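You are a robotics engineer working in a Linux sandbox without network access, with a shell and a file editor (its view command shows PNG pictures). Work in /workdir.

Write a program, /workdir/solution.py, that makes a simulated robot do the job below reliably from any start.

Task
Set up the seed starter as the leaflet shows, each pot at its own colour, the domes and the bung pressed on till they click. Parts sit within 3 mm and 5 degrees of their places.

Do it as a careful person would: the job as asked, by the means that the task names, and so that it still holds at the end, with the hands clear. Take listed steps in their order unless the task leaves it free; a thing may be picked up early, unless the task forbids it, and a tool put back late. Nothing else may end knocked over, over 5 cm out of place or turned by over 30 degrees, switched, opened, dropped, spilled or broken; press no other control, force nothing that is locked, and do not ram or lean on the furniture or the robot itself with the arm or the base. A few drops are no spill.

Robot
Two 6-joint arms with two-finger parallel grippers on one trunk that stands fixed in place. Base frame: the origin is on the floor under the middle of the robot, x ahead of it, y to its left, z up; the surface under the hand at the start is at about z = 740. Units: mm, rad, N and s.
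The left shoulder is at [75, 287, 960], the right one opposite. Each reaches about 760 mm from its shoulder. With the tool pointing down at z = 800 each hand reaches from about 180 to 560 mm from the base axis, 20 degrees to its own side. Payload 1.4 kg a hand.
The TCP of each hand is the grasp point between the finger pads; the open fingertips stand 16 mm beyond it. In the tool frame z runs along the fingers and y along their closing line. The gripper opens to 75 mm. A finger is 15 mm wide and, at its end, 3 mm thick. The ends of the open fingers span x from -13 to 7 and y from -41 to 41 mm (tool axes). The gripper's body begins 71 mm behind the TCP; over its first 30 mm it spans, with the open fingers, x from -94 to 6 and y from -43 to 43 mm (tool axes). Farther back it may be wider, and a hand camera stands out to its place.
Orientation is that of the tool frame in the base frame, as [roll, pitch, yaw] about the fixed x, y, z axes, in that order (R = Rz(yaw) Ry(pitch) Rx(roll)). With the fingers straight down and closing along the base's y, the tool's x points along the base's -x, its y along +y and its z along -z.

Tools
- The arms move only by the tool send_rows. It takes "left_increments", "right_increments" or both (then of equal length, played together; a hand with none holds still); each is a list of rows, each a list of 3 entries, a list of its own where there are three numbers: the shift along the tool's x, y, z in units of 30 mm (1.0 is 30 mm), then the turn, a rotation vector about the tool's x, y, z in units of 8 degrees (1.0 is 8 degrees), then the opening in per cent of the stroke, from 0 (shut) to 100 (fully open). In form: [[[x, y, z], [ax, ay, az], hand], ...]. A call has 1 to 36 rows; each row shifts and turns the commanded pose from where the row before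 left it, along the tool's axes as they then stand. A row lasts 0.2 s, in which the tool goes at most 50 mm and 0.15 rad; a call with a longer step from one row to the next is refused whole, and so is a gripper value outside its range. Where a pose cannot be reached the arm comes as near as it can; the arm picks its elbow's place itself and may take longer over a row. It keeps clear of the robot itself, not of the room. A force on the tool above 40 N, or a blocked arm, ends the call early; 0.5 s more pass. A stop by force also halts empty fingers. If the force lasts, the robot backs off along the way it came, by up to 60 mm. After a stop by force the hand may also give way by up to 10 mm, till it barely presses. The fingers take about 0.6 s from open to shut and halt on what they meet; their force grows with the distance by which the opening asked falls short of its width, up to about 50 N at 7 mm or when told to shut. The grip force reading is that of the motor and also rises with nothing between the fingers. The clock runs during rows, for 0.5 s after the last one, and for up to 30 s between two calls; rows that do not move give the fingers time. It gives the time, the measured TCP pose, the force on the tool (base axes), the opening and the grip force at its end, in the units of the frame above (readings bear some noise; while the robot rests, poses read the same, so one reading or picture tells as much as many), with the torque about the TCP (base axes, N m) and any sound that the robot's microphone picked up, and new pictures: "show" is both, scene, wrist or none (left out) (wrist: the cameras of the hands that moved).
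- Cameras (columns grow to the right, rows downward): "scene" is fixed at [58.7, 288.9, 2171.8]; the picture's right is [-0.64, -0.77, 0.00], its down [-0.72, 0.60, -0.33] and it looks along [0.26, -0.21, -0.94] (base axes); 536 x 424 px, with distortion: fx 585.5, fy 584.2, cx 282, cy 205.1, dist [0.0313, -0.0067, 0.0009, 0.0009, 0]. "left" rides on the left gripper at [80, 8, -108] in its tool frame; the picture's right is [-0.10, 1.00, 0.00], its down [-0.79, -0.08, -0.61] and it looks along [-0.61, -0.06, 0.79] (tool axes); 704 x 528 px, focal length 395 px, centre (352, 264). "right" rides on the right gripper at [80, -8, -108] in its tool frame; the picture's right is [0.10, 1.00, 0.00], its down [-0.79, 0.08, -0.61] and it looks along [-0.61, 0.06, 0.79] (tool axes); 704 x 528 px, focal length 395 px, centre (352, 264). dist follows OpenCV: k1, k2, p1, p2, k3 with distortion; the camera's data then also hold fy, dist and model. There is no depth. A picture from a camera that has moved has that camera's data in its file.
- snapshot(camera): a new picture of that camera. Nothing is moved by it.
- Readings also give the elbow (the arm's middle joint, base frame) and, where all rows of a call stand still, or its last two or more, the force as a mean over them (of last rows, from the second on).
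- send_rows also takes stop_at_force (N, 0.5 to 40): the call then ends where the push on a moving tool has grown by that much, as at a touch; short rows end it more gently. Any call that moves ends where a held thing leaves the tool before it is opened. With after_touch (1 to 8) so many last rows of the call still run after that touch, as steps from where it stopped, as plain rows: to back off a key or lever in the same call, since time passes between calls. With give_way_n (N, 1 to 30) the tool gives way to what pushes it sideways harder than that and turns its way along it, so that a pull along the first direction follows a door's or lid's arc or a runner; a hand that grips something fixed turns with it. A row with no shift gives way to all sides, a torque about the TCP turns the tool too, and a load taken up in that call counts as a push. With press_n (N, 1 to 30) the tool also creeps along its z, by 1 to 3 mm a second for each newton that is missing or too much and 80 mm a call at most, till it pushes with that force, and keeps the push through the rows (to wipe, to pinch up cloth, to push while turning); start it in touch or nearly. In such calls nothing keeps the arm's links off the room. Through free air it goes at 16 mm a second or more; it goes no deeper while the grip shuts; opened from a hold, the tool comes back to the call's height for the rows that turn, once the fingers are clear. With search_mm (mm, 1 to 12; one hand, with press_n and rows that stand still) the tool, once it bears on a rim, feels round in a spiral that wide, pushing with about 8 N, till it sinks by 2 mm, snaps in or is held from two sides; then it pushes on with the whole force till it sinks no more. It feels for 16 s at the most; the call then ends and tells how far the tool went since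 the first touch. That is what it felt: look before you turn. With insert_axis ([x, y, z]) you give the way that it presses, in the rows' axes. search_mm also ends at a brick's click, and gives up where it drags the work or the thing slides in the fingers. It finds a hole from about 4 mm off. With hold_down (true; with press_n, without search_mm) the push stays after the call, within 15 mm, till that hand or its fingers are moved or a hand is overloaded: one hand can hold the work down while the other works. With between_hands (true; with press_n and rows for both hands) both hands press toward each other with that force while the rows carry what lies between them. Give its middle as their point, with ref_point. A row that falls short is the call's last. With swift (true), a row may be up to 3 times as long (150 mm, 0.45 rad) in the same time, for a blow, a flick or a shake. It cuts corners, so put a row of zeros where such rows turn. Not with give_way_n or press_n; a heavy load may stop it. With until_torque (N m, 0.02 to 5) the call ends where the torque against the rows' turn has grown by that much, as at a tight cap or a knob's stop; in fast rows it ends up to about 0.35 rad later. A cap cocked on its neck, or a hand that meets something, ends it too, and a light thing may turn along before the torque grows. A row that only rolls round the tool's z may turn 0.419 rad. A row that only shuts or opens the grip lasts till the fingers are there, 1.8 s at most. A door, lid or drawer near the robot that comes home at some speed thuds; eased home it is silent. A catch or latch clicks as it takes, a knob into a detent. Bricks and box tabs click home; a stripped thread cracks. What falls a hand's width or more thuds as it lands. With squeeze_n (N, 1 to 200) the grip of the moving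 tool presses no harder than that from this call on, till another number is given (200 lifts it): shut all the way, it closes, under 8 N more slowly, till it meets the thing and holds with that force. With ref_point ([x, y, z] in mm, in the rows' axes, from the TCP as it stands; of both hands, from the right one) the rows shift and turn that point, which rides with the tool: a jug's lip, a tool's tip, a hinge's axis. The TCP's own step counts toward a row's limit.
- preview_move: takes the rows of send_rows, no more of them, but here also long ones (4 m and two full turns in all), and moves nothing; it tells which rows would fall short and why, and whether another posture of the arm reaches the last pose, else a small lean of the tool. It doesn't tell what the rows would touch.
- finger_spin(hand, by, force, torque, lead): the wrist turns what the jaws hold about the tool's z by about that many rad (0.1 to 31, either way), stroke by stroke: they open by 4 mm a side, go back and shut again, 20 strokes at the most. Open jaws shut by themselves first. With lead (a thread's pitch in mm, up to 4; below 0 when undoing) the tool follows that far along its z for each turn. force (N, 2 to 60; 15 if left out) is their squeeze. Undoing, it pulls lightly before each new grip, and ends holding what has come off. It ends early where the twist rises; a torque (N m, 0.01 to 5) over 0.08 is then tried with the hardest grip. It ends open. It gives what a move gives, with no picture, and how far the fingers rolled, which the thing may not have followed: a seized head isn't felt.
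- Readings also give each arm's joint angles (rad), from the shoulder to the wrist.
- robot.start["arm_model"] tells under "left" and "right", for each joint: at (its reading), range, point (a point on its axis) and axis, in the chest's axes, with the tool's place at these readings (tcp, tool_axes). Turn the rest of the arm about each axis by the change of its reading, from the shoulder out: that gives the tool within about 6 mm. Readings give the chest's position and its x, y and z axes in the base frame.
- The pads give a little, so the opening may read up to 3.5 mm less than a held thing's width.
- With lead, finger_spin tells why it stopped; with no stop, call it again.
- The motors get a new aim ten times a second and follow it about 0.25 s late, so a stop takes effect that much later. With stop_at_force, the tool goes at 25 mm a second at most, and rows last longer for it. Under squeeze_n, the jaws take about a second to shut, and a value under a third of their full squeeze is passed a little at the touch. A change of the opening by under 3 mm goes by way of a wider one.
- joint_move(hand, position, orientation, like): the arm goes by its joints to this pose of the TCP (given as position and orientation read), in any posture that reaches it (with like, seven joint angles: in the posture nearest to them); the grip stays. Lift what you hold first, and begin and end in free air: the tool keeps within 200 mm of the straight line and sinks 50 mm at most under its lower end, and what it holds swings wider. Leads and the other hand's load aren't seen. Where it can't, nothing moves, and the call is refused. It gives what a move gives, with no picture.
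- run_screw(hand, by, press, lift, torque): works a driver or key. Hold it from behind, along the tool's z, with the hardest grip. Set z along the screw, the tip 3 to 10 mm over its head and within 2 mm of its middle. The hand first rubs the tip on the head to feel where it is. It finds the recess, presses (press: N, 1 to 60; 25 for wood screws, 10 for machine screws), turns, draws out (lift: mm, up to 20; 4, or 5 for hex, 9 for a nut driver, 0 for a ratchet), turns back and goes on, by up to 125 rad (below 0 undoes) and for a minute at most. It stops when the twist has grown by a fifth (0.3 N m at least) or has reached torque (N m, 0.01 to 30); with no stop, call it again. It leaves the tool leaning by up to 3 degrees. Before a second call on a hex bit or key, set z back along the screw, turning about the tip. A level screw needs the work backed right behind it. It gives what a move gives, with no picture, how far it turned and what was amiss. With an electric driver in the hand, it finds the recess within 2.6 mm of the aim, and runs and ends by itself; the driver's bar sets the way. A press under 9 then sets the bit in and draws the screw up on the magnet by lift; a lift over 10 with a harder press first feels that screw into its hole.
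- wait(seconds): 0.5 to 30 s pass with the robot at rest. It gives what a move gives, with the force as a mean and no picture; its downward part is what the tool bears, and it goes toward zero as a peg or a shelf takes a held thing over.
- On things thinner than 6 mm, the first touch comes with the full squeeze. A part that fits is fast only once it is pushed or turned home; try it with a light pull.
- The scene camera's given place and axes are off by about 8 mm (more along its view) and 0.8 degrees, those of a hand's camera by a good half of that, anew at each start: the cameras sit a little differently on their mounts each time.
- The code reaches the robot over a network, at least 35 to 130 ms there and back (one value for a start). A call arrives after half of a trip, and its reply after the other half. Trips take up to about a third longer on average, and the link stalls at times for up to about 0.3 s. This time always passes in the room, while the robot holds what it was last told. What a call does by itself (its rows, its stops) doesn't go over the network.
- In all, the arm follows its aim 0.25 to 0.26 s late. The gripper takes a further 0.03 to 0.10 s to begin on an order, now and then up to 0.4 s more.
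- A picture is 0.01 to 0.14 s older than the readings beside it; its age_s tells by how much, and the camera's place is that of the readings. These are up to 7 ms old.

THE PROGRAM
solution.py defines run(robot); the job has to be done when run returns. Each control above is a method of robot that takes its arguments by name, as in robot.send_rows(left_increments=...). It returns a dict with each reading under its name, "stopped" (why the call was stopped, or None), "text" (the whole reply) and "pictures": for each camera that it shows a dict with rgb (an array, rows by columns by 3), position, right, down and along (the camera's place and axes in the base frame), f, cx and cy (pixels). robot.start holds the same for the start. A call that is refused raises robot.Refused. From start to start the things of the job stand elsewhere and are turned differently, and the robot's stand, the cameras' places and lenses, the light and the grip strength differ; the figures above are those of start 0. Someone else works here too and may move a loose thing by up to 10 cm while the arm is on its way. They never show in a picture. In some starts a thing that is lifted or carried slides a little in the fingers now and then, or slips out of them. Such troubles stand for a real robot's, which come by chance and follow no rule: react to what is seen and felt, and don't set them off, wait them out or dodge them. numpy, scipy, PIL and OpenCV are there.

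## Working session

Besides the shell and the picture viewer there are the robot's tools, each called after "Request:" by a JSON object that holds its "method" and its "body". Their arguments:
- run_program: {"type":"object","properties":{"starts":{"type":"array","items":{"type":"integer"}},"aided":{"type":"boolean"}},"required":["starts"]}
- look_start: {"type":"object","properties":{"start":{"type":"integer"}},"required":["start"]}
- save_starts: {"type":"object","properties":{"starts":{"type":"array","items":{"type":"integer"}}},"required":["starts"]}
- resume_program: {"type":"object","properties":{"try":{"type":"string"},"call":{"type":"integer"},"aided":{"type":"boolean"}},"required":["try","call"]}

Start 0 reads:
time_s: 0.0
left_position: [255.1, 93.3, 1022.0]
left_orientation: [-3.129, -0.004, 3.136]
left_force: [-0.1, -0.1, 0.9]
left_wrist_torque: [-0.01, 0.0, -0.01]
left_opening: 75.2
left_grip_force: 0.1
left_joint angles: [0.707, 0.175, 0.0, 1.468, 1.492, 1.559, 0.702]
left_elbow: [110.0, 256.9, 1220.0]
right_position: [247.3, -480.0, 1025.1]
right_orientation: [-3.133, 0.007, 3.136]
right_force: [0.7, -0.1, 0.6]
right_wrist_torque: [-0.01, 0.01, 0.02]
right_opening: 75.2
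right_grip_force: 0.0
right_joint angles: [-0.66, 0.084, 0.0, 1.559, 1.489, 1.574, -0.654]
right_elbow: [93.0, -325.9, 1222.9]
chest position: [-0.0, -0.0, 960.0]
chest axes: [[1.0, -0.0004, 0.0], [0.0004, 1.0, 0.0], [0.0, 0.0, 1.0]]
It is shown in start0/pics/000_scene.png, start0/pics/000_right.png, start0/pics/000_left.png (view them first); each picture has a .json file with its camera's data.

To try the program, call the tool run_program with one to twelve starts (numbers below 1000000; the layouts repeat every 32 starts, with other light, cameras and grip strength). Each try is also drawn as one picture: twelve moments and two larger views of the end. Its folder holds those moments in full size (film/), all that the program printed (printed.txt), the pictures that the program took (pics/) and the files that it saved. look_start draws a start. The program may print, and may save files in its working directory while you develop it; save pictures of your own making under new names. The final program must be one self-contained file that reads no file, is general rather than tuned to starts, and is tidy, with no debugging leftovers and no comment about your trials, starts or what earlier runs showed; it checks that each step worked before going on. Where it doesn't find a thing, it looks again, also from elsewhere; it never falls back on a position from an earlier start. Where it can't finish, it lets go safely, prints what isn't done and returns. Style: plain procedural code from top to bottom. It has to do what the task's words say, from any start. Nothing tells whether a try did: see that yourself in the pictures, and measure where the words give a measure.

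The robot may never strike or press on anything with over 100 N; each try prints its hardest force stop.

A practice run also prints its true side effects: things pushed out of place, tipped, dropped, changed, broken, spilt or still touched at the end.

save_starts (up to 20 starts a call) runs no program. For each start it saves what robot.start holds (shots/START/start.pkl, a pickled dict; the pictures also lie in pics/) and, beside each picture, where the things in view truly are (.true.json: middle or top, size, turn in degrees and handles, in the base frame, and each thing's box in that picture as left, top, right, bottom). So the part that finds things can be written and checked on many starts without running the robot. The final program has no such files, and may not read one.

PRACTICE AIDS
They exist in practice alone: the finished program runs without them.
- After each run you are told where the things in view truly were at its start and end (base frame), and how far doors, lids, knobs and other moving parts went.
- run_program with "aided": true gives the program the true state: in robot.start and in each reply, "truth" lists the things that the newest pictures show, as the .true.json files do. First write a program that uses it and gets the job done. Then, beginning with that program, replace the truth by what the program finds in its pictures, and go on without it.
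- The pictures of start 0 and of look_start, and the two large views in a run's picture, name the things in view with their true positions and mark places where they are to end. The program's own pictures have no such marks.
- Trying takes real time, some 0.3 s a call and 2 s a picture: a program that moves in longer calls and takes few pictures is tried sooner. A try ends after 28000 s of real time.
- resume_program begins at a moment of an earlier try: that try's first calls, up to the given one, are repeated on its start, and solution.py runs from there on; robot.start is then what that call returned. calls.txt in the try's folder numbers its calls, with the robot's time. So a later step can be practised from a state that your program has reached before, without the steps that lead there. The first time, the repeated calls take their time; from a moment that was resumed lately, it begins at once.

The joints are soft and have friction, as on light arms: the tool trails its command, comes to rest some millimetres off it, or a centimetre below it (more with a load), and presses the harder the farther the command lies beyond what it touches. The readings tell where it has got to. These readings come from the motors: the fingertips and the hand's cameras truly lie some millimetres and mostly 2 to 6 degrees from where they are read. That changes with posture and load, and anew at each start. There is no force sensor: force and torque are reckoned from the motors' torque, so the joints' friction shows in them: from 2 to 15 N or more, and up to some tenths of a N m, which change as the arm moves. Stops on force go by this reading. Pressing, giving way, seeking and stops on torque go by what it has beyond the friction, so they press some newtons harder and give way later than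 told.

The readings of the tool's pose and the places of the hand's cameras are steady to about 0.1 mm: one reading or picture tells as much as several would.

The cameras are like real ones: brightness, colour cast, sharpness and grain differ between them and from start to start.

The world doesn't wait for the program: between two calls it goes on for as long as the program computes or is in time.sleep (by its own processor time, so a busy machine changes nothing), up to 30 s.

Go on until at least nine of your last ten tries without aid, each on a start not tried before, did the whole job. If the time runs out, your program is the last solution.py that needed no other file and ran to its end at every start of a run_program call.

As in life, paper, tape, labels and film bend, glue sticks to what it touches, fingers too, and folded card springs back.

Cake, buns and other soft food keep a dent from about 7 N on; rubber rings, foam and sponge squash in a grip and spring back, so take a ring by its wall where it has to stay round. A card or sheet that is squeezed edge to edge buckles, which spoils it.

```bash
cd /workdir; ls -laR . | head -50; cat start0/pics/*.json; nproc; free -g; python3 -c "import cv2, numpy, scipy; print(cv2.__version__, numpy.__version__, scipy.__version__)"; python3 --version
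```

```text
.:
total 16
drwxr-xr-x  4 agent agent 4096 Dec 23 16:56 .
drwxr-xr-x 22 root  root  4096 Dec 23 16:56 ..
drwxr-xr-x  2 agent agent 4096 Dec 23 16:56 pics
drwxr-xr-x  3 agent agent 4096 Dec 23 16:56 start0

./pics:
total 8
drwxr-xr-x 2 agent agent 4096 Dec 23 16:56 .
drwxr-xr-x 4 agent agent 4096 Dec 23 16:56 ..

./start0:
total 12
drwxr-xr-x 3 agent agent 4096 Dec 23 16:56 .
drwxr-xr-x 4 agent agent 4096 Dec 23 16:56 ..
drwxr-xr-x 2 agent agent 4096 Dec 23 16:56 pics

./start0/pics:
total 1224
drwxr-xr-x 2 agent agent   4096 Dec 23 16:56 .
drwxr-xr-x 3 agent agent   4096 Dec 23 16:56 ..
-rw-r--r-- 1 agent agent    198 Jan  1  1970 000_left.json
-rw-r--r-- 1 agent agent 426964 Jan  1  1970 000_left.png
-rw-r--r-- 1 agent agent    198 Jan  1  1970 000_right.json
-rw-r--r-- 1 agent agent 455674 Jan  1  1970 000_right.png
-rw-r--r-- 1 agent agent    272 Jan  1  1970 000_scene.json
-rw-r--r-- 1 agent agent 340120 Jan  1  1970 000_scene.png
{"position": [175.3, 103.8, 1129.7], "right": [0.1022, 0.9947, -0.0127], "down": [0.7888, -0.0733, 0.6103], "along": [0.6061, -0.0724, -0.7921], "f": 394.9, "cx": 352.0, "cy": 264.0, "age_s": 0.029}{"position": [165.6, -486.7, 1131.5], "right": [-0.0919, 0.9958, -0.0091], "down": [0.7833, 0.0779, 0.6167], "along": [0.6148, 0.0495, -0.7871], "f": 394.9, "cx": 352.0, "cy": 264.0, "age_s": 0.044}{"position": [58.7, 288.9, 2171.8], "right": [-0.639, -0.7692, 0.0], "down": [-0.7248, 0.6021, -0.3349], "along": [0.2576, -0.214, -0.9422], "f": 585.5, "cx": 282.0, "cy": 205.1, "fy": 584.2, "dist": [0.0313, -0.0067, 0.0009, 0.0009, 0], "model": "radial", "age_s": 0.042}2
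               total        used        free      shared  buff/cache   available
Mem:               3           0           3           0           0           3
Swap:              0           0           0
4.12.0 2.3.5 1.16.1
Python 3.13.15
```

View /workdir/start0/pics/000_scene.png

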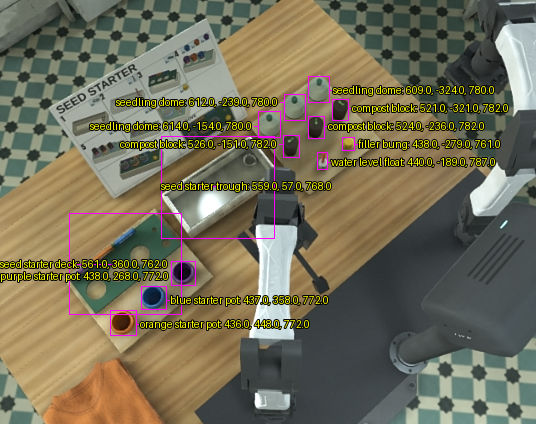

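View /workdir/start0/pics/000_right.png

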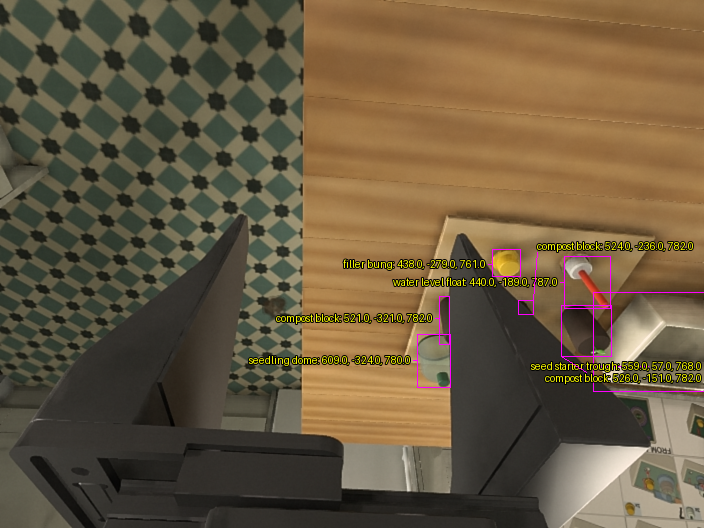

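View /workdir/start0/pics/000_left.png

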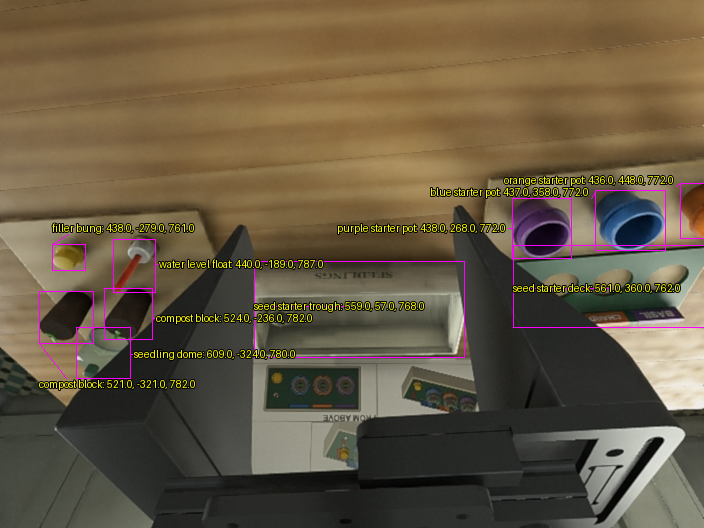

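Request:
{"method": "save_starts", "body": {"starts": [0,1,2,3,4,5,6,7,8,9,10,11,12,13,14,15]}}

```text
shots/0: start.pkl, pics/000_scene.true.json, pics/000_right.true.json, pics/000_left.true.json
shots/1: start.pkl, pics/000_scene.true.json, pics/000_right.true.json, pics/000_left.true.json
shots/2: start.pkl, pics/000_scene.true.json, pics/000_right.true.json, pics/000_left.true.json
shots/3: start.pkl, pics/000_scene.true.json, pics/000_right.true.json, pics/000_left.true.json
shots/4: start.pkl, pics/000_scene.true.json, pics/000_right.true.json, pics/000_left.true.json
shots/5: start.pkl, pics/000_scene.true.json, pics/000_right.true.json, pics/000_left.true.json
shots/6: start.pkl, pics/000_scene.true.json, pics/000_right.true.json, pics/000_left.true.json
shots/7: start.pkl, pics/000_scene.true.json, pics/000_right.true.json, pics/000_left.true.json
shots/8: start.pkl, pics/000_scene.true.json, pics/000_right.true.json, pics/000_left.true.json
shots/9: start.pkl, pics/000_scene.true.json, pics/000_right.true.json, pics/000_left.true.json
shots/10: start.pkl, pics/000_scene.true.json, pics/000_right.true.json, pics/000_left.true.json
shots/11: start.pkl, pics/000_scene.true.json, pics/000_right.true.json, pics/000_left.true.json
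shots/12: start.pkl, pics/000_scene.true.json, pics/000_right.true.json, pics/000_left.true.json
shots/13: start.pkl, pics/000_scene.true.json, pics/000_right.true.json, pics/000_left.true.json
shots/14: start.pkl, pics/000_scene.true.json, pics/000_right.true.json, pics/000_left.true.json
shots/15: start.pkl, pics/000_scene.true.json, pics/000_right.true.json, pics/000_left.true.json
```

Request:
{"method": "look_start", "body": {"start": 1}}

```text
time_s: 0.0
left_position: [315.1, 111.8, 970.5]
left_orientation: [-3.135, 0.002, -3.141]
left_force: [0.0, 0.1, 0.6]
left_wrist_torque: [0.0, 0.02, 0.02]
left_opening: 75.0
left_grip_force: 0.0
left_joint angles: [0.559, 0.307, 0.0, 1.506, 1.323, 1.567, 0.559]
left_elbow: [145.0, 247.0, 1211.9]
right_position: [247.1, -482.1, 997.5]
right_orientation: [-3.123, 0.003, 3.136]
right_force: [0.5, 0.6, 0.4]
right_wrist_torque: [-0.06, 0.01, 0.0]
right_opening: 75.0
right_grip_force: 0.1
right_joint angles: [-0.66, 0.073, 0.0, 1.681, 1.374, 1.583, -0.654]
right_elbow: [91.0, -324.1, 1223.1]
chest position: [-0.0, -0.0, 959.9]
chest axes: [[1.0, -0.0004, 0.0], [0.0004, 1.0, 0.0], [0.0, 0.0, 1.0]]
pictures: runs/002_start1/pics/000_scene.png, runs/002_start1/pics/000_right.png, runs/002_start1/pics/000_left.png
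```

Request:
{"method": "save_starts", "body": {"starts": [16,17,18,19,20,21,22,23,24,25,26,27,28,29,30,31]}}

```text
shots/16: start.pkl, pics/000_scene.true.json, pics/000_right.true.json, pics/000_left.true.json
shots/17: start.pkl, pics/000_scene.true.json, pics/000_right.true.json, pics/000_left.true.json
shots/18: start.pkl, pics/000_scene.true.json, pics/000_right.true.json, pics/000_left.true.json
shots/19: start.pkl, pics/000_scene.true.json, pics/000_right.true.json, pics/000_left.true.json
shots/20: start.pkl, pics/000_scene.true.json, pics/000_right.true.json, pics/000_left.true.json
shots/21: start.pkl, pics/000_scene.true.json, pics/000_right.true.json, pics/000_left.true.json
shots/22: start.pkl, pics/000_scene.true.json, pics/000_right.true.json, pics/000_left.true.json
shots/23: start.pkl, pics/000_scene.true.json, pics/000_right.true.json, pics/000_left.true.json
shots/24: start.pkl, pics/000_scene.true.json, pics/000_right.true.json, pics/000_left.true.json
shots/25: start.pkl, pics/000_scene.true.json, pics/000_right.true.json, pics/000_left.true.json
shots/26: start.pkl, pics/000_scene.true.json, pics/000_right.true.json, pics/000_left.true.json
shots/27: start.pkl, pics/000_scene.true.json, pics/000_right.true.json, pics/000_left.true.json
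shots/28: start.pkl, pics/000_scene.true.json, pics/000_right.true.json, pics/000_left.true.json
shots/29: start.pkl, pics/000_scene.true.json, pics/000_right.true.json, pics/000_left.true.json
shots/30: start.pkl, pics/000_scene.true.json, pics/000_right.true.json, pics/000_left.true.json
shots/31: start.pkl, pics/000_scene.true.json, pics/000_right.true.json, pics/000_left.true.json
```

```bash
cd /workdir; ls shots/0 shots/0/pics; cat shots/0/pics/000_scene.true.json; echo; python3 -c "
import pickle
s=pickle.load(open('shots/0/start.pkl','rb'))
for k,v in s.items():
    if k=='pictures':
        for c,p in v.items(): print(c,{a:(b if a!='rgb' else b.shape) for a,b in p.items()})
    else: print(k,repr(v))
"
```

```text
shots/0:
pics
start.pkl

shots/0/pics:
000_left.json
000_left.png
000_left.true.json
000_right.json
000_right.png
000_right.true.json
000_scene.json
000_scene.png
000_scene.true.json
{"time_s": 0.0, "things": [{"name": "seed starter trough", "centre": [559.0, 57.0, 768.0], "size": [276.0, 126.0, 56.0], "yaw": -94.0, "tilt": 0, "foot_top_z": [740.0, 796.0], "box": [161, 136, 274, 238]}, {"name": "water level float", "centre": [440.0, -189.0, 787.0], "size": [25.0, 25.0, 78.0], "yaw": -92.0, "tilt": 0, "foot_top_z": [748.0, 826.0], "box": [317, 152, 327, 169]}, {"name": "seed starter deck", "centre": [561.0, 360.0, 762.0], "size": [262.0, 112.0, 28.0], "yaw": -89.0, "tilt": 0, "foot_top_z": [748.0, 776.0], "box": [69, 213, 181, 314]}, {"name": "purple starter pot", "centre": [438.0, 268.0, 772.0], "size": [57.0, 57.0, 48.0], "yaw": -89.0, "tilt": 0, "foot_top_z": [748.0, 796.0], "box": [171, 261, 195, 285]}, {"name": "compost block", "centre": [526.0, -151.0, 782.0], "size": [41.0, 41.0, 68.0], "yaw": -92.0, "tilt": 0, "foot_top_z": [748.0, 816.0], "box":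 [283, 135, 299, 157]}, {"name": "orange starter pot", "centre": [436.0, 448.0, 772.0], "size": [57.0, 57.0, 48.0], "yaw": -89.0, "tilt": 0, "foot_top_z": [748.0, 796.0], "box": [110, 310, 136, 335]}, {"name": "compost block", "centre": [524.0, -236.0, 782.0], "size": [41.0, 41.0, 68.0], "yaw": -42.0, "tilt": 0, "foot_top_z": [748.0, 816.0], "box": [308, 116, 324, 138]}, {"name": "blue starter pot", "centre": [437.0, 358.0, 772.0], "size": [57.0, 57.0, 48.0], "yaw": -89.0, "tilt": 0, "foot_top_z": [748.0, 796.0], "box": [141, 286, 166, 309]}, {"name": "compost block", "centre": [521.0, -321.0, 782.0], "size": [41.0, 41.0, 68.0], "yaw": 8.0, "tilt": 0, "foot_top_z": [748.0, 816.0], "box": [332, 99, 348, 120]}, {"name": "seedling dome", "centre": [614.0, -154.0, 780.0], "size": [56.0, 56.0, 64.0], "yaw": -92.0, "tilt": 0, "foot_top_z": [748.0, 812.0], "box": [258, 111, 280, 137]}, {"name": "seedling dome", "centre": [612.0, -239.0, 780.0], "size": [56.0, 56.0, 64.0], "yaw": -92.0, "tilt": 0, "foot_top_z": [748.0, 812.0], "box": [284, 94, 305, 120]}, {"name": "seedling dome", "centre": [609.0, -324.0, 780.0], "size": [56.0, 56.0, 64.0], "yaw": -92.0, "tilt": 0, "foot_top_z": [748.0, 812.0], "box": [308, 76, 329, 102]}, {"name": "filler bung", "centre": [438.0, -279.0, 761.0], "size": [31.0, 31.0, 26.0], "yaw": -92.0, "tilt": 0, "foot_top_z": [748.0, 774.0], "box": [342, 137, 354, 150]}]}
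stopped None
text 'time_s: 0.0\nleft_position: [255.1, 93.3, 1022.0]\nleft_orientation: [-3.129, -0.004, 3.136]\nleft_force: [-0.1, -0.1, 0.9]\nleft_wrist_torque: [-0.01, 0.0, -0.01]\nleft_opening: 75.2\nleft_grip_force: 0.1\nleft_joint angles: [0.707, 0.175, 0.0, 1.468, 1.492, 1.559, 0.702]\nleft_elbow: [110.0, 256.9, 1220.0]\nright_position: [247.3, -480.0, 1025.1]\nright_orientation: [-3.133, 0.007, 3.136]\nright_force: [0.7, -0.1, 0.6]\nright_wrist_torque: [-0.01, 0.01, 0.02]\nright_opening: 75.2\nright_grip_force: 0.0\nright_joint angles: [-0.66, 0.084, 0.0, 1.559, 1.489, 1.574, -0.654]\nright_elbow: [93.0, -325.9, 1222.9]\nchest position: [-0.0, -0.0, 960.0]\nchest axes: [[1.0, -0.0004, 0.0], [0.0004, 1.0, 0.0], [0.0, 0.0, 1.0]]'
time_s 0.0
left_position [255.1, 93.3, 1022.0]
left_orientation [-3.129, -0.004, 3.136]
left_force [-0.1, -0.1, 0.9]
left_wrist_torque [-0.01, 0.0, -0.01]
left_opening 75.2
left_grip_force 0.1
left_joint angles [0.707, 0.175, 0.0, 1.468, 1.492, 1.559, 0.702]
left_elbow [110.0, 256.9, 1220.0]
right_position [247.3, -480.0, 1025.1]
right_orientation [-3.133, 0.007, 3.136]
right_force [0.7, -0.1, 0.6]
right_wrist_torque [-0.01, 0.01, 0.02]
right_opening 75.2
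right_grip_force 0.0
right_joint angles [-0.66, 0.084, 0.0, 1.559, 1.489, 1.574, -0.654]
right_elbow [93.0, -325.9, 1222.9]
chest position [-0.0, -0.0, 960.0]
chest axes [[1.0, -0.0004, 0.0], [0.0004, 1.0, 0.0], [0.0, 0.0, 1.0]]
scene {'position': array([  58.7,  288.9, 2171.8]), 'right': array([-0.639 , -0.7692,  0.    ]), 'down': array([-0.7248,  0.6021, -0.3349]), 'along': array([ 0.2576, -0.214 , -0.9422]), 'f': 585.5, 'cx': 282.0, 'cy': 205.1, 'fy': 584.2, 'dist': array([ 0.0313, -0.0067,  0.0009,  0.0009,  0.    ]), 'model': 'radial', 'age_s': 0.042, 'rgb': (424, 536, 3)}
right {'position': array([ 165.6, -486.7, 1131.5]), 'right': array([-0.0919,  0.9958, -0.0091]), 'down': array([0.7833, 0.0779, 0.6167]), 'along': array([ 0.6148,  0.0495, -0.7871]), 'f': 394.9, 'cx': 352.0, 'cy': 264.0, 'age_s': 0.044, 'rgb': (528, 704, 3)}
left {'position': array([ 175.3,  103.8, 1129.7]), 'right': array([ 0.1022,  0.9947, -0.0127]), 'down': array([ 0.7888, -0.0733,  0.6103]), 'along': array([ 0.6061, -0.0724, -0.7921]), 'f': 394.9, 'cx': 352.0, 'cy': 264.0, 'age_s': 0.029, 'rgb': (528, 704, 3)}
arm_model {'left': {'at': [0.70651, 0.17523, 0.0, 1.46782, 1.49278, 1.55858, 0.70162], 'range': [[-2.58309, 3.01942], [-1.53589, 2.05949], [0.0, 0.0], [0.03491, 3.05433], [-1.53589, 1.53589], [0.03491, 3.10669], [-2.05949, 2.05949]], 'point': [[60.0, 300.0, -40.9], [75.2, 287.0, 0.0], [75.2, 287.0, 0.0], [110.2, 257.1, 260.0], [299.3, 95.7, 302.1], [329.7, 69.8, 228.3], [299.6, 94.9, 192.8]], 'axis': [[0.0, 0.0, -1.0], [0.6492, 0.7606, 0.0], [0.0, 0.0, 0.0], [0.6492, 0.7606, 0.0], [0.6492, 0.7606, 0.0], [0.7606, -0.6492, 0.0058], [0.0035, 0.013, 0.9999]], 'slides': [False, False, False, False, False, False, False], 'tcp': [255.1, 93.5, 62.0], 'tool_axes': [[-1.0, 0.005, 0.0034], [0.005,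 0.9999, -0.0131], [-0.0035, -0.013, -0.9999]]}, 'right': {'at': [-0.66008, 0.08308, 0.0, 1.5591, 1.48859, 1.57376, -0.6545], 'range': [[-2.58309, 3.01942], [-1.53589, 2.05949], [0.0, 0.0], [0.03491, 3.05433], [-1.53589, 1.53589], [0.03491, 3.10669], [-2.05949, 2.05949]], 'point': [[60.0, -300.0, -40.9], [75.8, -312.2, 0.0], [75.8, -312.2, 0.0], [93.1, -325.7, 263.1], [289.5, -478.2, 305.5], [321.4, -502.9, 231.9], [290.4, -479.0, 196.2]], 'axis': [[0.0, 0.0, 1.0], [0.6132, 0.7899, 0.0], [0.0, 0.0, 0.0], [0.6132, 0.7899, 0.0], [0.6132, 0.7899, 0.0], [-0.7899, 0.6132, -0.0107], [0.0067, -0.0089, -0.9999]], 'slides': [False, False, False, False, False, False, False], 'tcp': [247.3, -479.9, 64.9], 'tool_axes': [[-1.0, 0.0056, -0.0067], [0.0056, 0.9999, -0.0088], [0.0067, -0.0089, -0.9999]]}}
```

View /workdir/runs/002_start1/pics/000_scene.png

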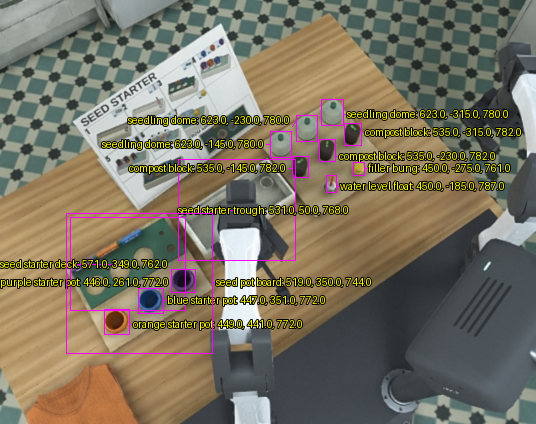

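```bash
cd /workdir; mkdir -p dev; cat > dev/ov.py <<'E'
import pickle, json, numpy as np, cv2
for s in range(32):
    th={}
    L=[]
    for c in ['scene','left','right']:
        for t in json.load(open(f'shots/{s}/pics/000_{c}.true.json'))['things']:
            k=(t['name'],tuple(t['centre']))
            if k not in th: th[k]=t
    st=pickle.load(open(f'shots/{s}/start.pkl','rb'))
    print(s, st['left_position'], st['right_position'], st['chest position'], st['pictures']['scene']['position'])
    print('   ', '; '.join(f"{t['name'].replace('seed starter ','').replace('starter ','')} {int(t['centre'][0])},{int(t['centre'][1])},{int(t['centre'][2])} y{int(t['yaw'])}" for t in th.values()))
for g in range(4):
    ims=[pickle.load(open(f'shots/{s}/start.pkl','rb'))['pictures']['scene']['rgb'] for s in range(g*9,min(32,g*9+9))]
    while len(ims)<9: ims.append(ims[0]*0)
    m=np.vstack([np.hstack(ims[i*3:i*3+3]) for i in range(3)])
    cv2.imwrite(f'dev/scenes{g}.png',m[...,::-1])
E
python3 dev/ov.py
```

```text
0 [255.1, 93.3, 1022.0] [247.3, -480.0, 1025.1] [-0.0, -0.0, 960.0] [  58.7  288.9 2171.8]
    trough 559,57,768 y-94; water level float 440,-189,787 y-92; deck 561,360,762 y-89; purple pot 438,268,772 y-89; compost block 526,-151,782 y-92; orange pot 436,448,772 y-89; compost block 524,-236,782 y-42; blue pot 437,358,772 y-89; compost block 521,-321,782 y8; seedling dome 614,-154,780 y-92; seedling dome 612,-239,780 y-92; seedling dome 609,-324,780 y-92; filler bung 438,-279,761 y-92
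1 [315.1, 111.8, 970.5] [247.1, -482.1, 997.5] [-0.0, -0.0, 959.9] [  27.   252.3 2165.6]
    trough 531,50,768 y-89; water level float 450,-185,787 y-90; deck 571,349,762 y-91; purple pot 446,261,772 y-91; compost block 535,-145,782 y-90; orange pot 449,441,772 y-91; compost block 535,-230,782 y-40; blue pot 447,351,772 y-91; compost block 535,-315,782 y10; seedling dome 623,-145,780 y-90; seedling dome 623,-230,780 y-90; seedling dome 623,-315,780 y-90; filler bung 450,-275,761 y-90; seed pot board 519,350,744 y-91
2 [272.9, 448.6, 993.5] [252.0, -475.2, 1010.1] [0.0, -0.0, 960.1] [ 180.4  -49.3 1884. ]Traceback (most recent call last):
  File "/workdir/dev/ov.py", line 11, in <module>
    print('   ', '; '.join(f"{t['name'].replace('seed starter ','').replace('starter ','')} {int(t['centre'][0])},{int(t['centre'][1])},{int(t['centre'][2])} y{int(t['yaw'])}" for t in th.values()))
                 ~~~~~~~~~^^^^^^^^^^^^^^^^^^^^^^^^^^^^^^^^^^^^^^^^^^^^^^^^^^^^^^^^^^^^^^^^^^^^^^^^^^^^^^^^^^^^^^^^^^^^^^^^^^^^^^^^^^^^^^^^^^^^^^^^^^^^^^^^^^^^^^^^^^^^^^^^^^^^^^^^^^^^^^^^^^^^^^^^^^^
  File "/workdir/dev/ov.py", line 11, in <genexpr>
    print('   ', '; '.join(f"{t['name'].replace('seed starter ','').replace('starter ','')} {int(t['centre'][0])},{int(t['centre'][1])},{int(t['centre'][2])} y{int(t['yaw'])}" for t in th.values()))
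                                                                                                                                                                    ~^^^^^^^
KeyError: 'yaw'
```

View /workdir/dev/scenes0.png

```text
The path /workdir/dev/scenes0.png does not exist. Please provide a valid path.
```

```bash
cd /workdir; cat > dev/ov.py <<'E'
import pickle, json, numpy as np, cv2
for s in range(32):
    th={}
    for c in ['scene','left','right']:
        for t in json.load(open(f'shots/{s}/pics/000_{c}.true.json'))['things']:
            k=(t['name'],tuple(t.get('centre',t.get('top',[0]))))
            if k not in th: th[k]=t
    st=pickle.load(open(f'shots/{s}/start.pkl','rb'))
    out=[]
    for (n,c),t in th.items():
        if 'compost' in n or 'dome' in n: 
            if any(o.startswith(n[:4]) for o in out): continue
        n=n.replace('seed starter ','').replace('starter ','').replace('water level ','')
        out.append(f"{n[:6]} {int(c[0])},{int(c[1])}"+(f",{int(c[2])}" if 'trough' in n or 'yaw' not in t else '')+(f" y{int(t['yaw'])}" if 'yaw' in t and ('trough' in n or 'deck' in n or 'bung' in n) else ''))
    print(s, [int(x) for x in st['left_position']], [int(x) for x in st['right_position']], st['pictures']['scene']['position'].astype(int), st['pictures']['scene']['rgb'].shape,st['pictures']['left']['rgb'].shape,st['pictures']['left']['f'])
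    print('   ', '; '.join(out))
for g in range(4):
    ims=[cv2.resize(pickle.load(open(f'shots/{s}/start.pkl','rb'))['pictures']['scene']['rgb'],(536,424)) for s in range(g*9,min(32,g*9+9))]
    while len(ims)<9: ims.append(ims[0]*0)
    m=np.vstack([np.hstack(ims[i*3:i*3+3]) for i in range(3)])
    cv2.imwrite(f'dev/scenes{g}.png',m[...,::-1])
E
python3 dev/ov.py
```

```text
0 [255, 93, 1022] [247, -480, 1025] [  58  288 2171] (424, 536, 3) (528, 704, 3) 394.9
    trough 559,57,768 y-94; float 440,-189; deck 561,360 y-89; purple 438,268; compos 526,-151; orange 436,448; blue p 437,358; seedli 614,-154; filler 438,-279 y-92
1 [315, 111, 970] [247, -482, 997] [  27  252 2165] (424, 536, 3) (528, 704, 3) 394.9
    trough 531,50,768 y-89; float 450,-185; deck 571,349 y-91; purple 446,261; compos 535,-145; orange 449,441; blue p 447,351; seedli 623,-145; filler 450,-275 y-90; seed p 519,350
2 [272, 448, 993] [252, -475, 1010] [ 180  -49 1884] (424, 536, 3) (528, 704, 3) 394.9
    trough 549,70,768 y-91; float 450,-185; deck 597,387 y-86; purple 480,289; compos 535,-145; orange 467,468; blue p 474,379; seedli 623,-145; filler 450,-275 y-90; orange 271,611,751; seed p 545,384
3 [313, 110, 971] [250, -478, 1010] [ 252  -31 1892] (424, 536, 3) (528, 704, 3) 394.9
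    trough 554,58,768 y-92; float 449,-191; deck 570,365 y-87; purple 451,269; compos 532,-146; orange 441,448; blue p 446,358; seedli 619,-141; filler 454,-281 y-87; seed p 518,362
4 [277, 442, 1021] [245, -479, 969] [ 247 -611 1656] (424, 536, 3) (528, 704, 3) 394.9
    trough 521,62,768 y-94; float 447,-197; deck 581,377 y-90; purple 457,286; compos 531,-156; orange 456,466; blue p 457,376; seedli 619,-155; filler 448,-287 y-89; orange 271,611,751; seed p 529,377
5 [258, 85, 995] [249, -477, 968] [ 206   58 1889] (424, 536, 3) (528, 704, 3) 394.9
    trough 552,67,768 y-92; float 450,-185; deck 592,369 y-90; purple 468,279; compos 535,-145; orange 468,459; blue p 468,369; seedli 623,-145; filler 450,-275 y-90
6 [273, 445, 967] [251, -478, 1005] [ 240  -23 1905] (424, 536, 3) (528, 704, 3) 394.9
    trough 555,66,768 y-91; float 452,-186; deck 577,381 y-89; purple 454,289; compos 538,-148; orange 451,469; blue p 453,379; seedli 626,-151; filler 449,-275 y-92; orange 271,611,751; seed p 525,380
7 [273, 448, 1018] [250, -477, 968] [  76   63 1849] (424, 536, 3) (528, 704, 3) 394.9
    trough 553,63,768 y-92; float 450,-185; deck 590,379 y-88; purple 468,285; compos 535,-145; orange 463,465; blue p 466,375; seedli 623,-145; filler 450,-275 y-90; orange 271,611,751; seed p 538,377
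8 [274, 444, 970] [334, -208, 970] [ 266  194 1832] (424, 536, 3) (528, 704, 3) 394.9
    trough 524,67,768 y-93; float 450,-185; deck 587,365 y-90; purple 463,275; compos 535,-145; orange 463,455; blue p 463,365; seedli 623,-145; filler 450,-275 y-90; orange 271,611,751; seed p 535,365
9 [313, 122, 970] [249, -477, 1031] [ 211  189 1877] (424, 536, 3) (528, 704, 3) 394.9
    trough 527,61,768 y-92; float 450,-185; deck 578,361 y-93; purple 449,278; compos 535,-145; orange 459,458; blue p 454,368; seedli 623,-145; filler 450,-275 y-90; seed p 526,364
10 [275, 445, 1008] [250, -479, 1026] [  93   41 1846] (424, 536, 3) (528, 704, 3) 394.9
    trough 546,65,768 y-87; float 443,-182; deck 587,365 y-90; purple 463,275; compos 529,-145; orange 463,455; blue p 463,365; seedli 617,-149; filler 440,-272 y-92; orange 271,611,751; seed p 535,365
11 [310, 122, 971] [249, -482, 969] [ 193   67 1901] (424, 536, 3) (528, 704, 3) 394.9
    trough 551,60,768 y-86; float 450,-185; deck 590,389 y-86; purple 473,289; compos 535,-145; orange 459,469; blue p 466,379; seedli 623,-145; filler 450,-275 y-90; seed p 538,385
12 [313, 114, 970] [248, -479, 1008] [ 212   65 1899] (424, 536, 3) (528, 704, 3) 394.9
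    trough 528,62,768 y-86; float 450,-185; deck 578,378 y-87; purple 459,281; compos 535,-145; orange 450,461; blue p 454,371; seedli 623,-145; filler 450,-275 y-90; seed p 526,375
13 [308, 127, 991] [337, -204, 970] [ 237  341 1812] (424, 536, 3) (528, 704, 3) 394.9
    trough 529,62,768 y-92; float 441,-180; deck 590,375 y-87; purple 472,277; compos 528,-146; orange 461,457; blue p 466,367; seedli 616,-151; filler 435,-270 y-93; seed p 538,372
14 [314, 108, 971] [249, -481, 992] [ 258  197 1885] (424, 536, 3) (528, 704, 3) 394.9
    trough 536,66,768 y-87; float 445,-205; deck 573,376 y-91; purple 448,288; compos 526,-156; orange 450,468; blue p 449,378; seedli 613,-147; filler 455,-294 y-84; seed p 521,377
15 [274, 442, 969] [247, -481, 968] [  -3  -78 2188] (424, 536, 3) (528, 704, 3) 394.9
    trough 539,58,768 y-94; float 450,-203; deck 591,371 y-87; purple 472,275; compos 533,-159; orange 463,455; blue p 467,365; seedli 621,-156; filler 454,-293 y-88; orange 271,611,751; seed p 539,368
16 [253, 99, 1010] [330, -215, 970] [ 167  307 1793] (424, 536, 3) (528, 704, 3) 394.9
    trough 541,64,768 y-95; float 446,-193; deck 568,378 y-91; purple 444,289; compos 528,-148; orange 445,469; blue p 444,379; seedli 616,-142; filler 452,-283 y-86
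17 [320, 102, 971] [248, -476, 968] [ 262  813 1497] (424, 536, 3) (528, 704, 3) 394.9
    trough 552,56,768 y-92; float 450,-185; deck 585,385 y-87; purple 465,289; compos 535,-145; orange 456,469; blue p 461,379; seedli 623,-145; filler 450,-275 y-90; seed p 533,382
18 [324, 88, 970] [248, -484, 997] [ 236  300 1852] (424, 536, 3) (528, 704, 3) 394.9
    trough 549,55,768 y-86; float 440,-194; deck 590,362 y-89; purple 468,268; compos 523,-150; orange 464,448; blue p 466,358; seedli 611,-146; filler 445,-284 y-87; seed p 538,360
19 [302, 135, 970] [251, -479, 1013] [ 195   62 1888] (424, 536, 3) (528, 704, 3) 394.9
    trough 531,62,768 y-83; float 450,-185; deck 572,369 y-93; purple 443,286; compos 535,-145; orange 452,465; blue p 448,376; seedli 623,-145; filler 450,-275 y-90; seed p 520,372
20 [317, 100, 971] [248, -480, 998] [ 163  146 1861] (424, 536, 3) (528, 704, 3) 394.9
    trough 548,59,768 y-89; float 450,-185; deck 571,358 y-91; purple 445,271; compos 535,-145; orange 449,451; blue p 447,361; seedli 623,-145; filler 450,-275 y-90; seed p 519,359
21 [317, 116, 971] [251, -478, 968] [  -5  100 2187] (424, 536, 3) (528, 704, 3) 394.9
    trough 552,67,768 y-88; float 450,-185; deck 583,365 y-90; purple 459,274; compos 535,-145; orange 459,454; blue p 459,364; seedli 623,-145; filler 450,-275 y-90; seed p 531,365
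22 [273, 442, 967] [325, -217, 970] [ 245  134 1840] (424, 536, 3) (528, 704, 3) 394.9
    trough 528,58,768 y-87; float 441,-191; deck 593,372 y-93; purple 464,289; compos 524,-147; orange 474,469; blue p 469,379; seedli 612,-143; filler 445,-281 y-87; orange 271,611,751; seed p 541,375
23 [276, 441, 968] [244, -483, 968] [ 118   -4 1865] (424, 536, 3) (528, 704, 3) 394.9
    trough 531,53,768 y-94; float 448,-189; deck 595,384 y-86; purple 478,286; compos 535,-154; orange 466,466; blue p 472,376; seedli 623,-160; filler 442,-279 y-94; orange 271,611,751; seed p 544,381
24 [311, 118, 970] [249, -481, 969] [ 196   71 1893] (424, 536, 3) (528, 704, 3) 394.9
    trough 533,66,768 y-93; float 450,-185; deck 588,374 y-90; purple 463,285; compos 535,-145; orange 464,465; blue p 464,375; seedli 623,-145; filler 450,-275 y-90; seed p 536,374
25 [321, 102, 970] [337, -206, 970] [ 220  252 1808] (424, 536, 3) (528, 704, 3) 394.9
    trough 534,52,768 y-91; float 445,-193; deck 560,350 y-92; purple 433,265; compos 531,-156; orange 440,445; blue p 437,355; seedli 619,-159; filler 442,-283 y-92; seed p 509,352
26 [310, 119, 992] [246, -479, 968] [ 217   68 1886] (424, 536, 3) (528, 704, 3) 394.9
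    trough 521,52,768 y-89; float 450,-185; deck 563,365 y-90; purple 439,274; compos 535,-145; orange 438,454; blue p 439,364; seedli 623,-145; filler 450,-275 y-90; seed p 511,364
27 [273, 443, 967] [247, -482, 1024] [ 196 -235 1870] (424, 536, 3) (528, 704, 3) 394.9
    trough 525,52,768 y-90; float 437,-189; deck 586,369 y-89; purple 463,277; compos 522,-149; orange 461,457; blue p 462,367; seedli 610,-150; filler 436,-279 y-90; orange 271,611,751; seed p 534,368
28 [273, 443, 968] [247, -479, 1014] [ 164   80 1886] (424, 536, 3) (528, 704, 3) 394.9
    trough 521,53,768 y-92; float 450,-185; deck 590,366 y-94; purple 460,284; compos 535,-145; orange 472,463; blue p 466,374; seedli 623,-145; filler 450,-275 y-90; orange 271,611,751; seed p 538,369
29 [273, 446, 1018] [250, -479, 968] [  61 -229 2192] (424, 536, 3) (528, 704, 3) 394.9
    trough 547,60,768 y-91; float 450,-185; deck 584,377 y-88; purple 464,282; compos 535,-145; orange 456,462; blue p 460,372; seedli 623,-145; filler 450,-275 y-90; orange 271,611,751; seed p 532,375
30 [258, 83, 1020] [249, -477, 968] [ 192  113 1895] (424, 536, 3) (528, 704, 3) 394.9
    trough 549,59,768 y-96; float 450,-185; deck 572,371 y-91; purple 447,283; compos 535,-145; orange 450,463; blue p 448,373; seedli 623,-145; filler 450,-275 y-90
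31 [273, 444, 970] [248, -481, 969] [ 191   49 1893] (424, 536, 3) (528, 704, 3) 394.9
    trough 532,62,768 y-84; float 446,-194; deck 584,375 y-90; purple 460,285; compos 529,-149; orange 460,465; blue p 460,375; seedli 617,-145; filler 450,-284 y-87; orange 271,611,751; seed p 532,375
```

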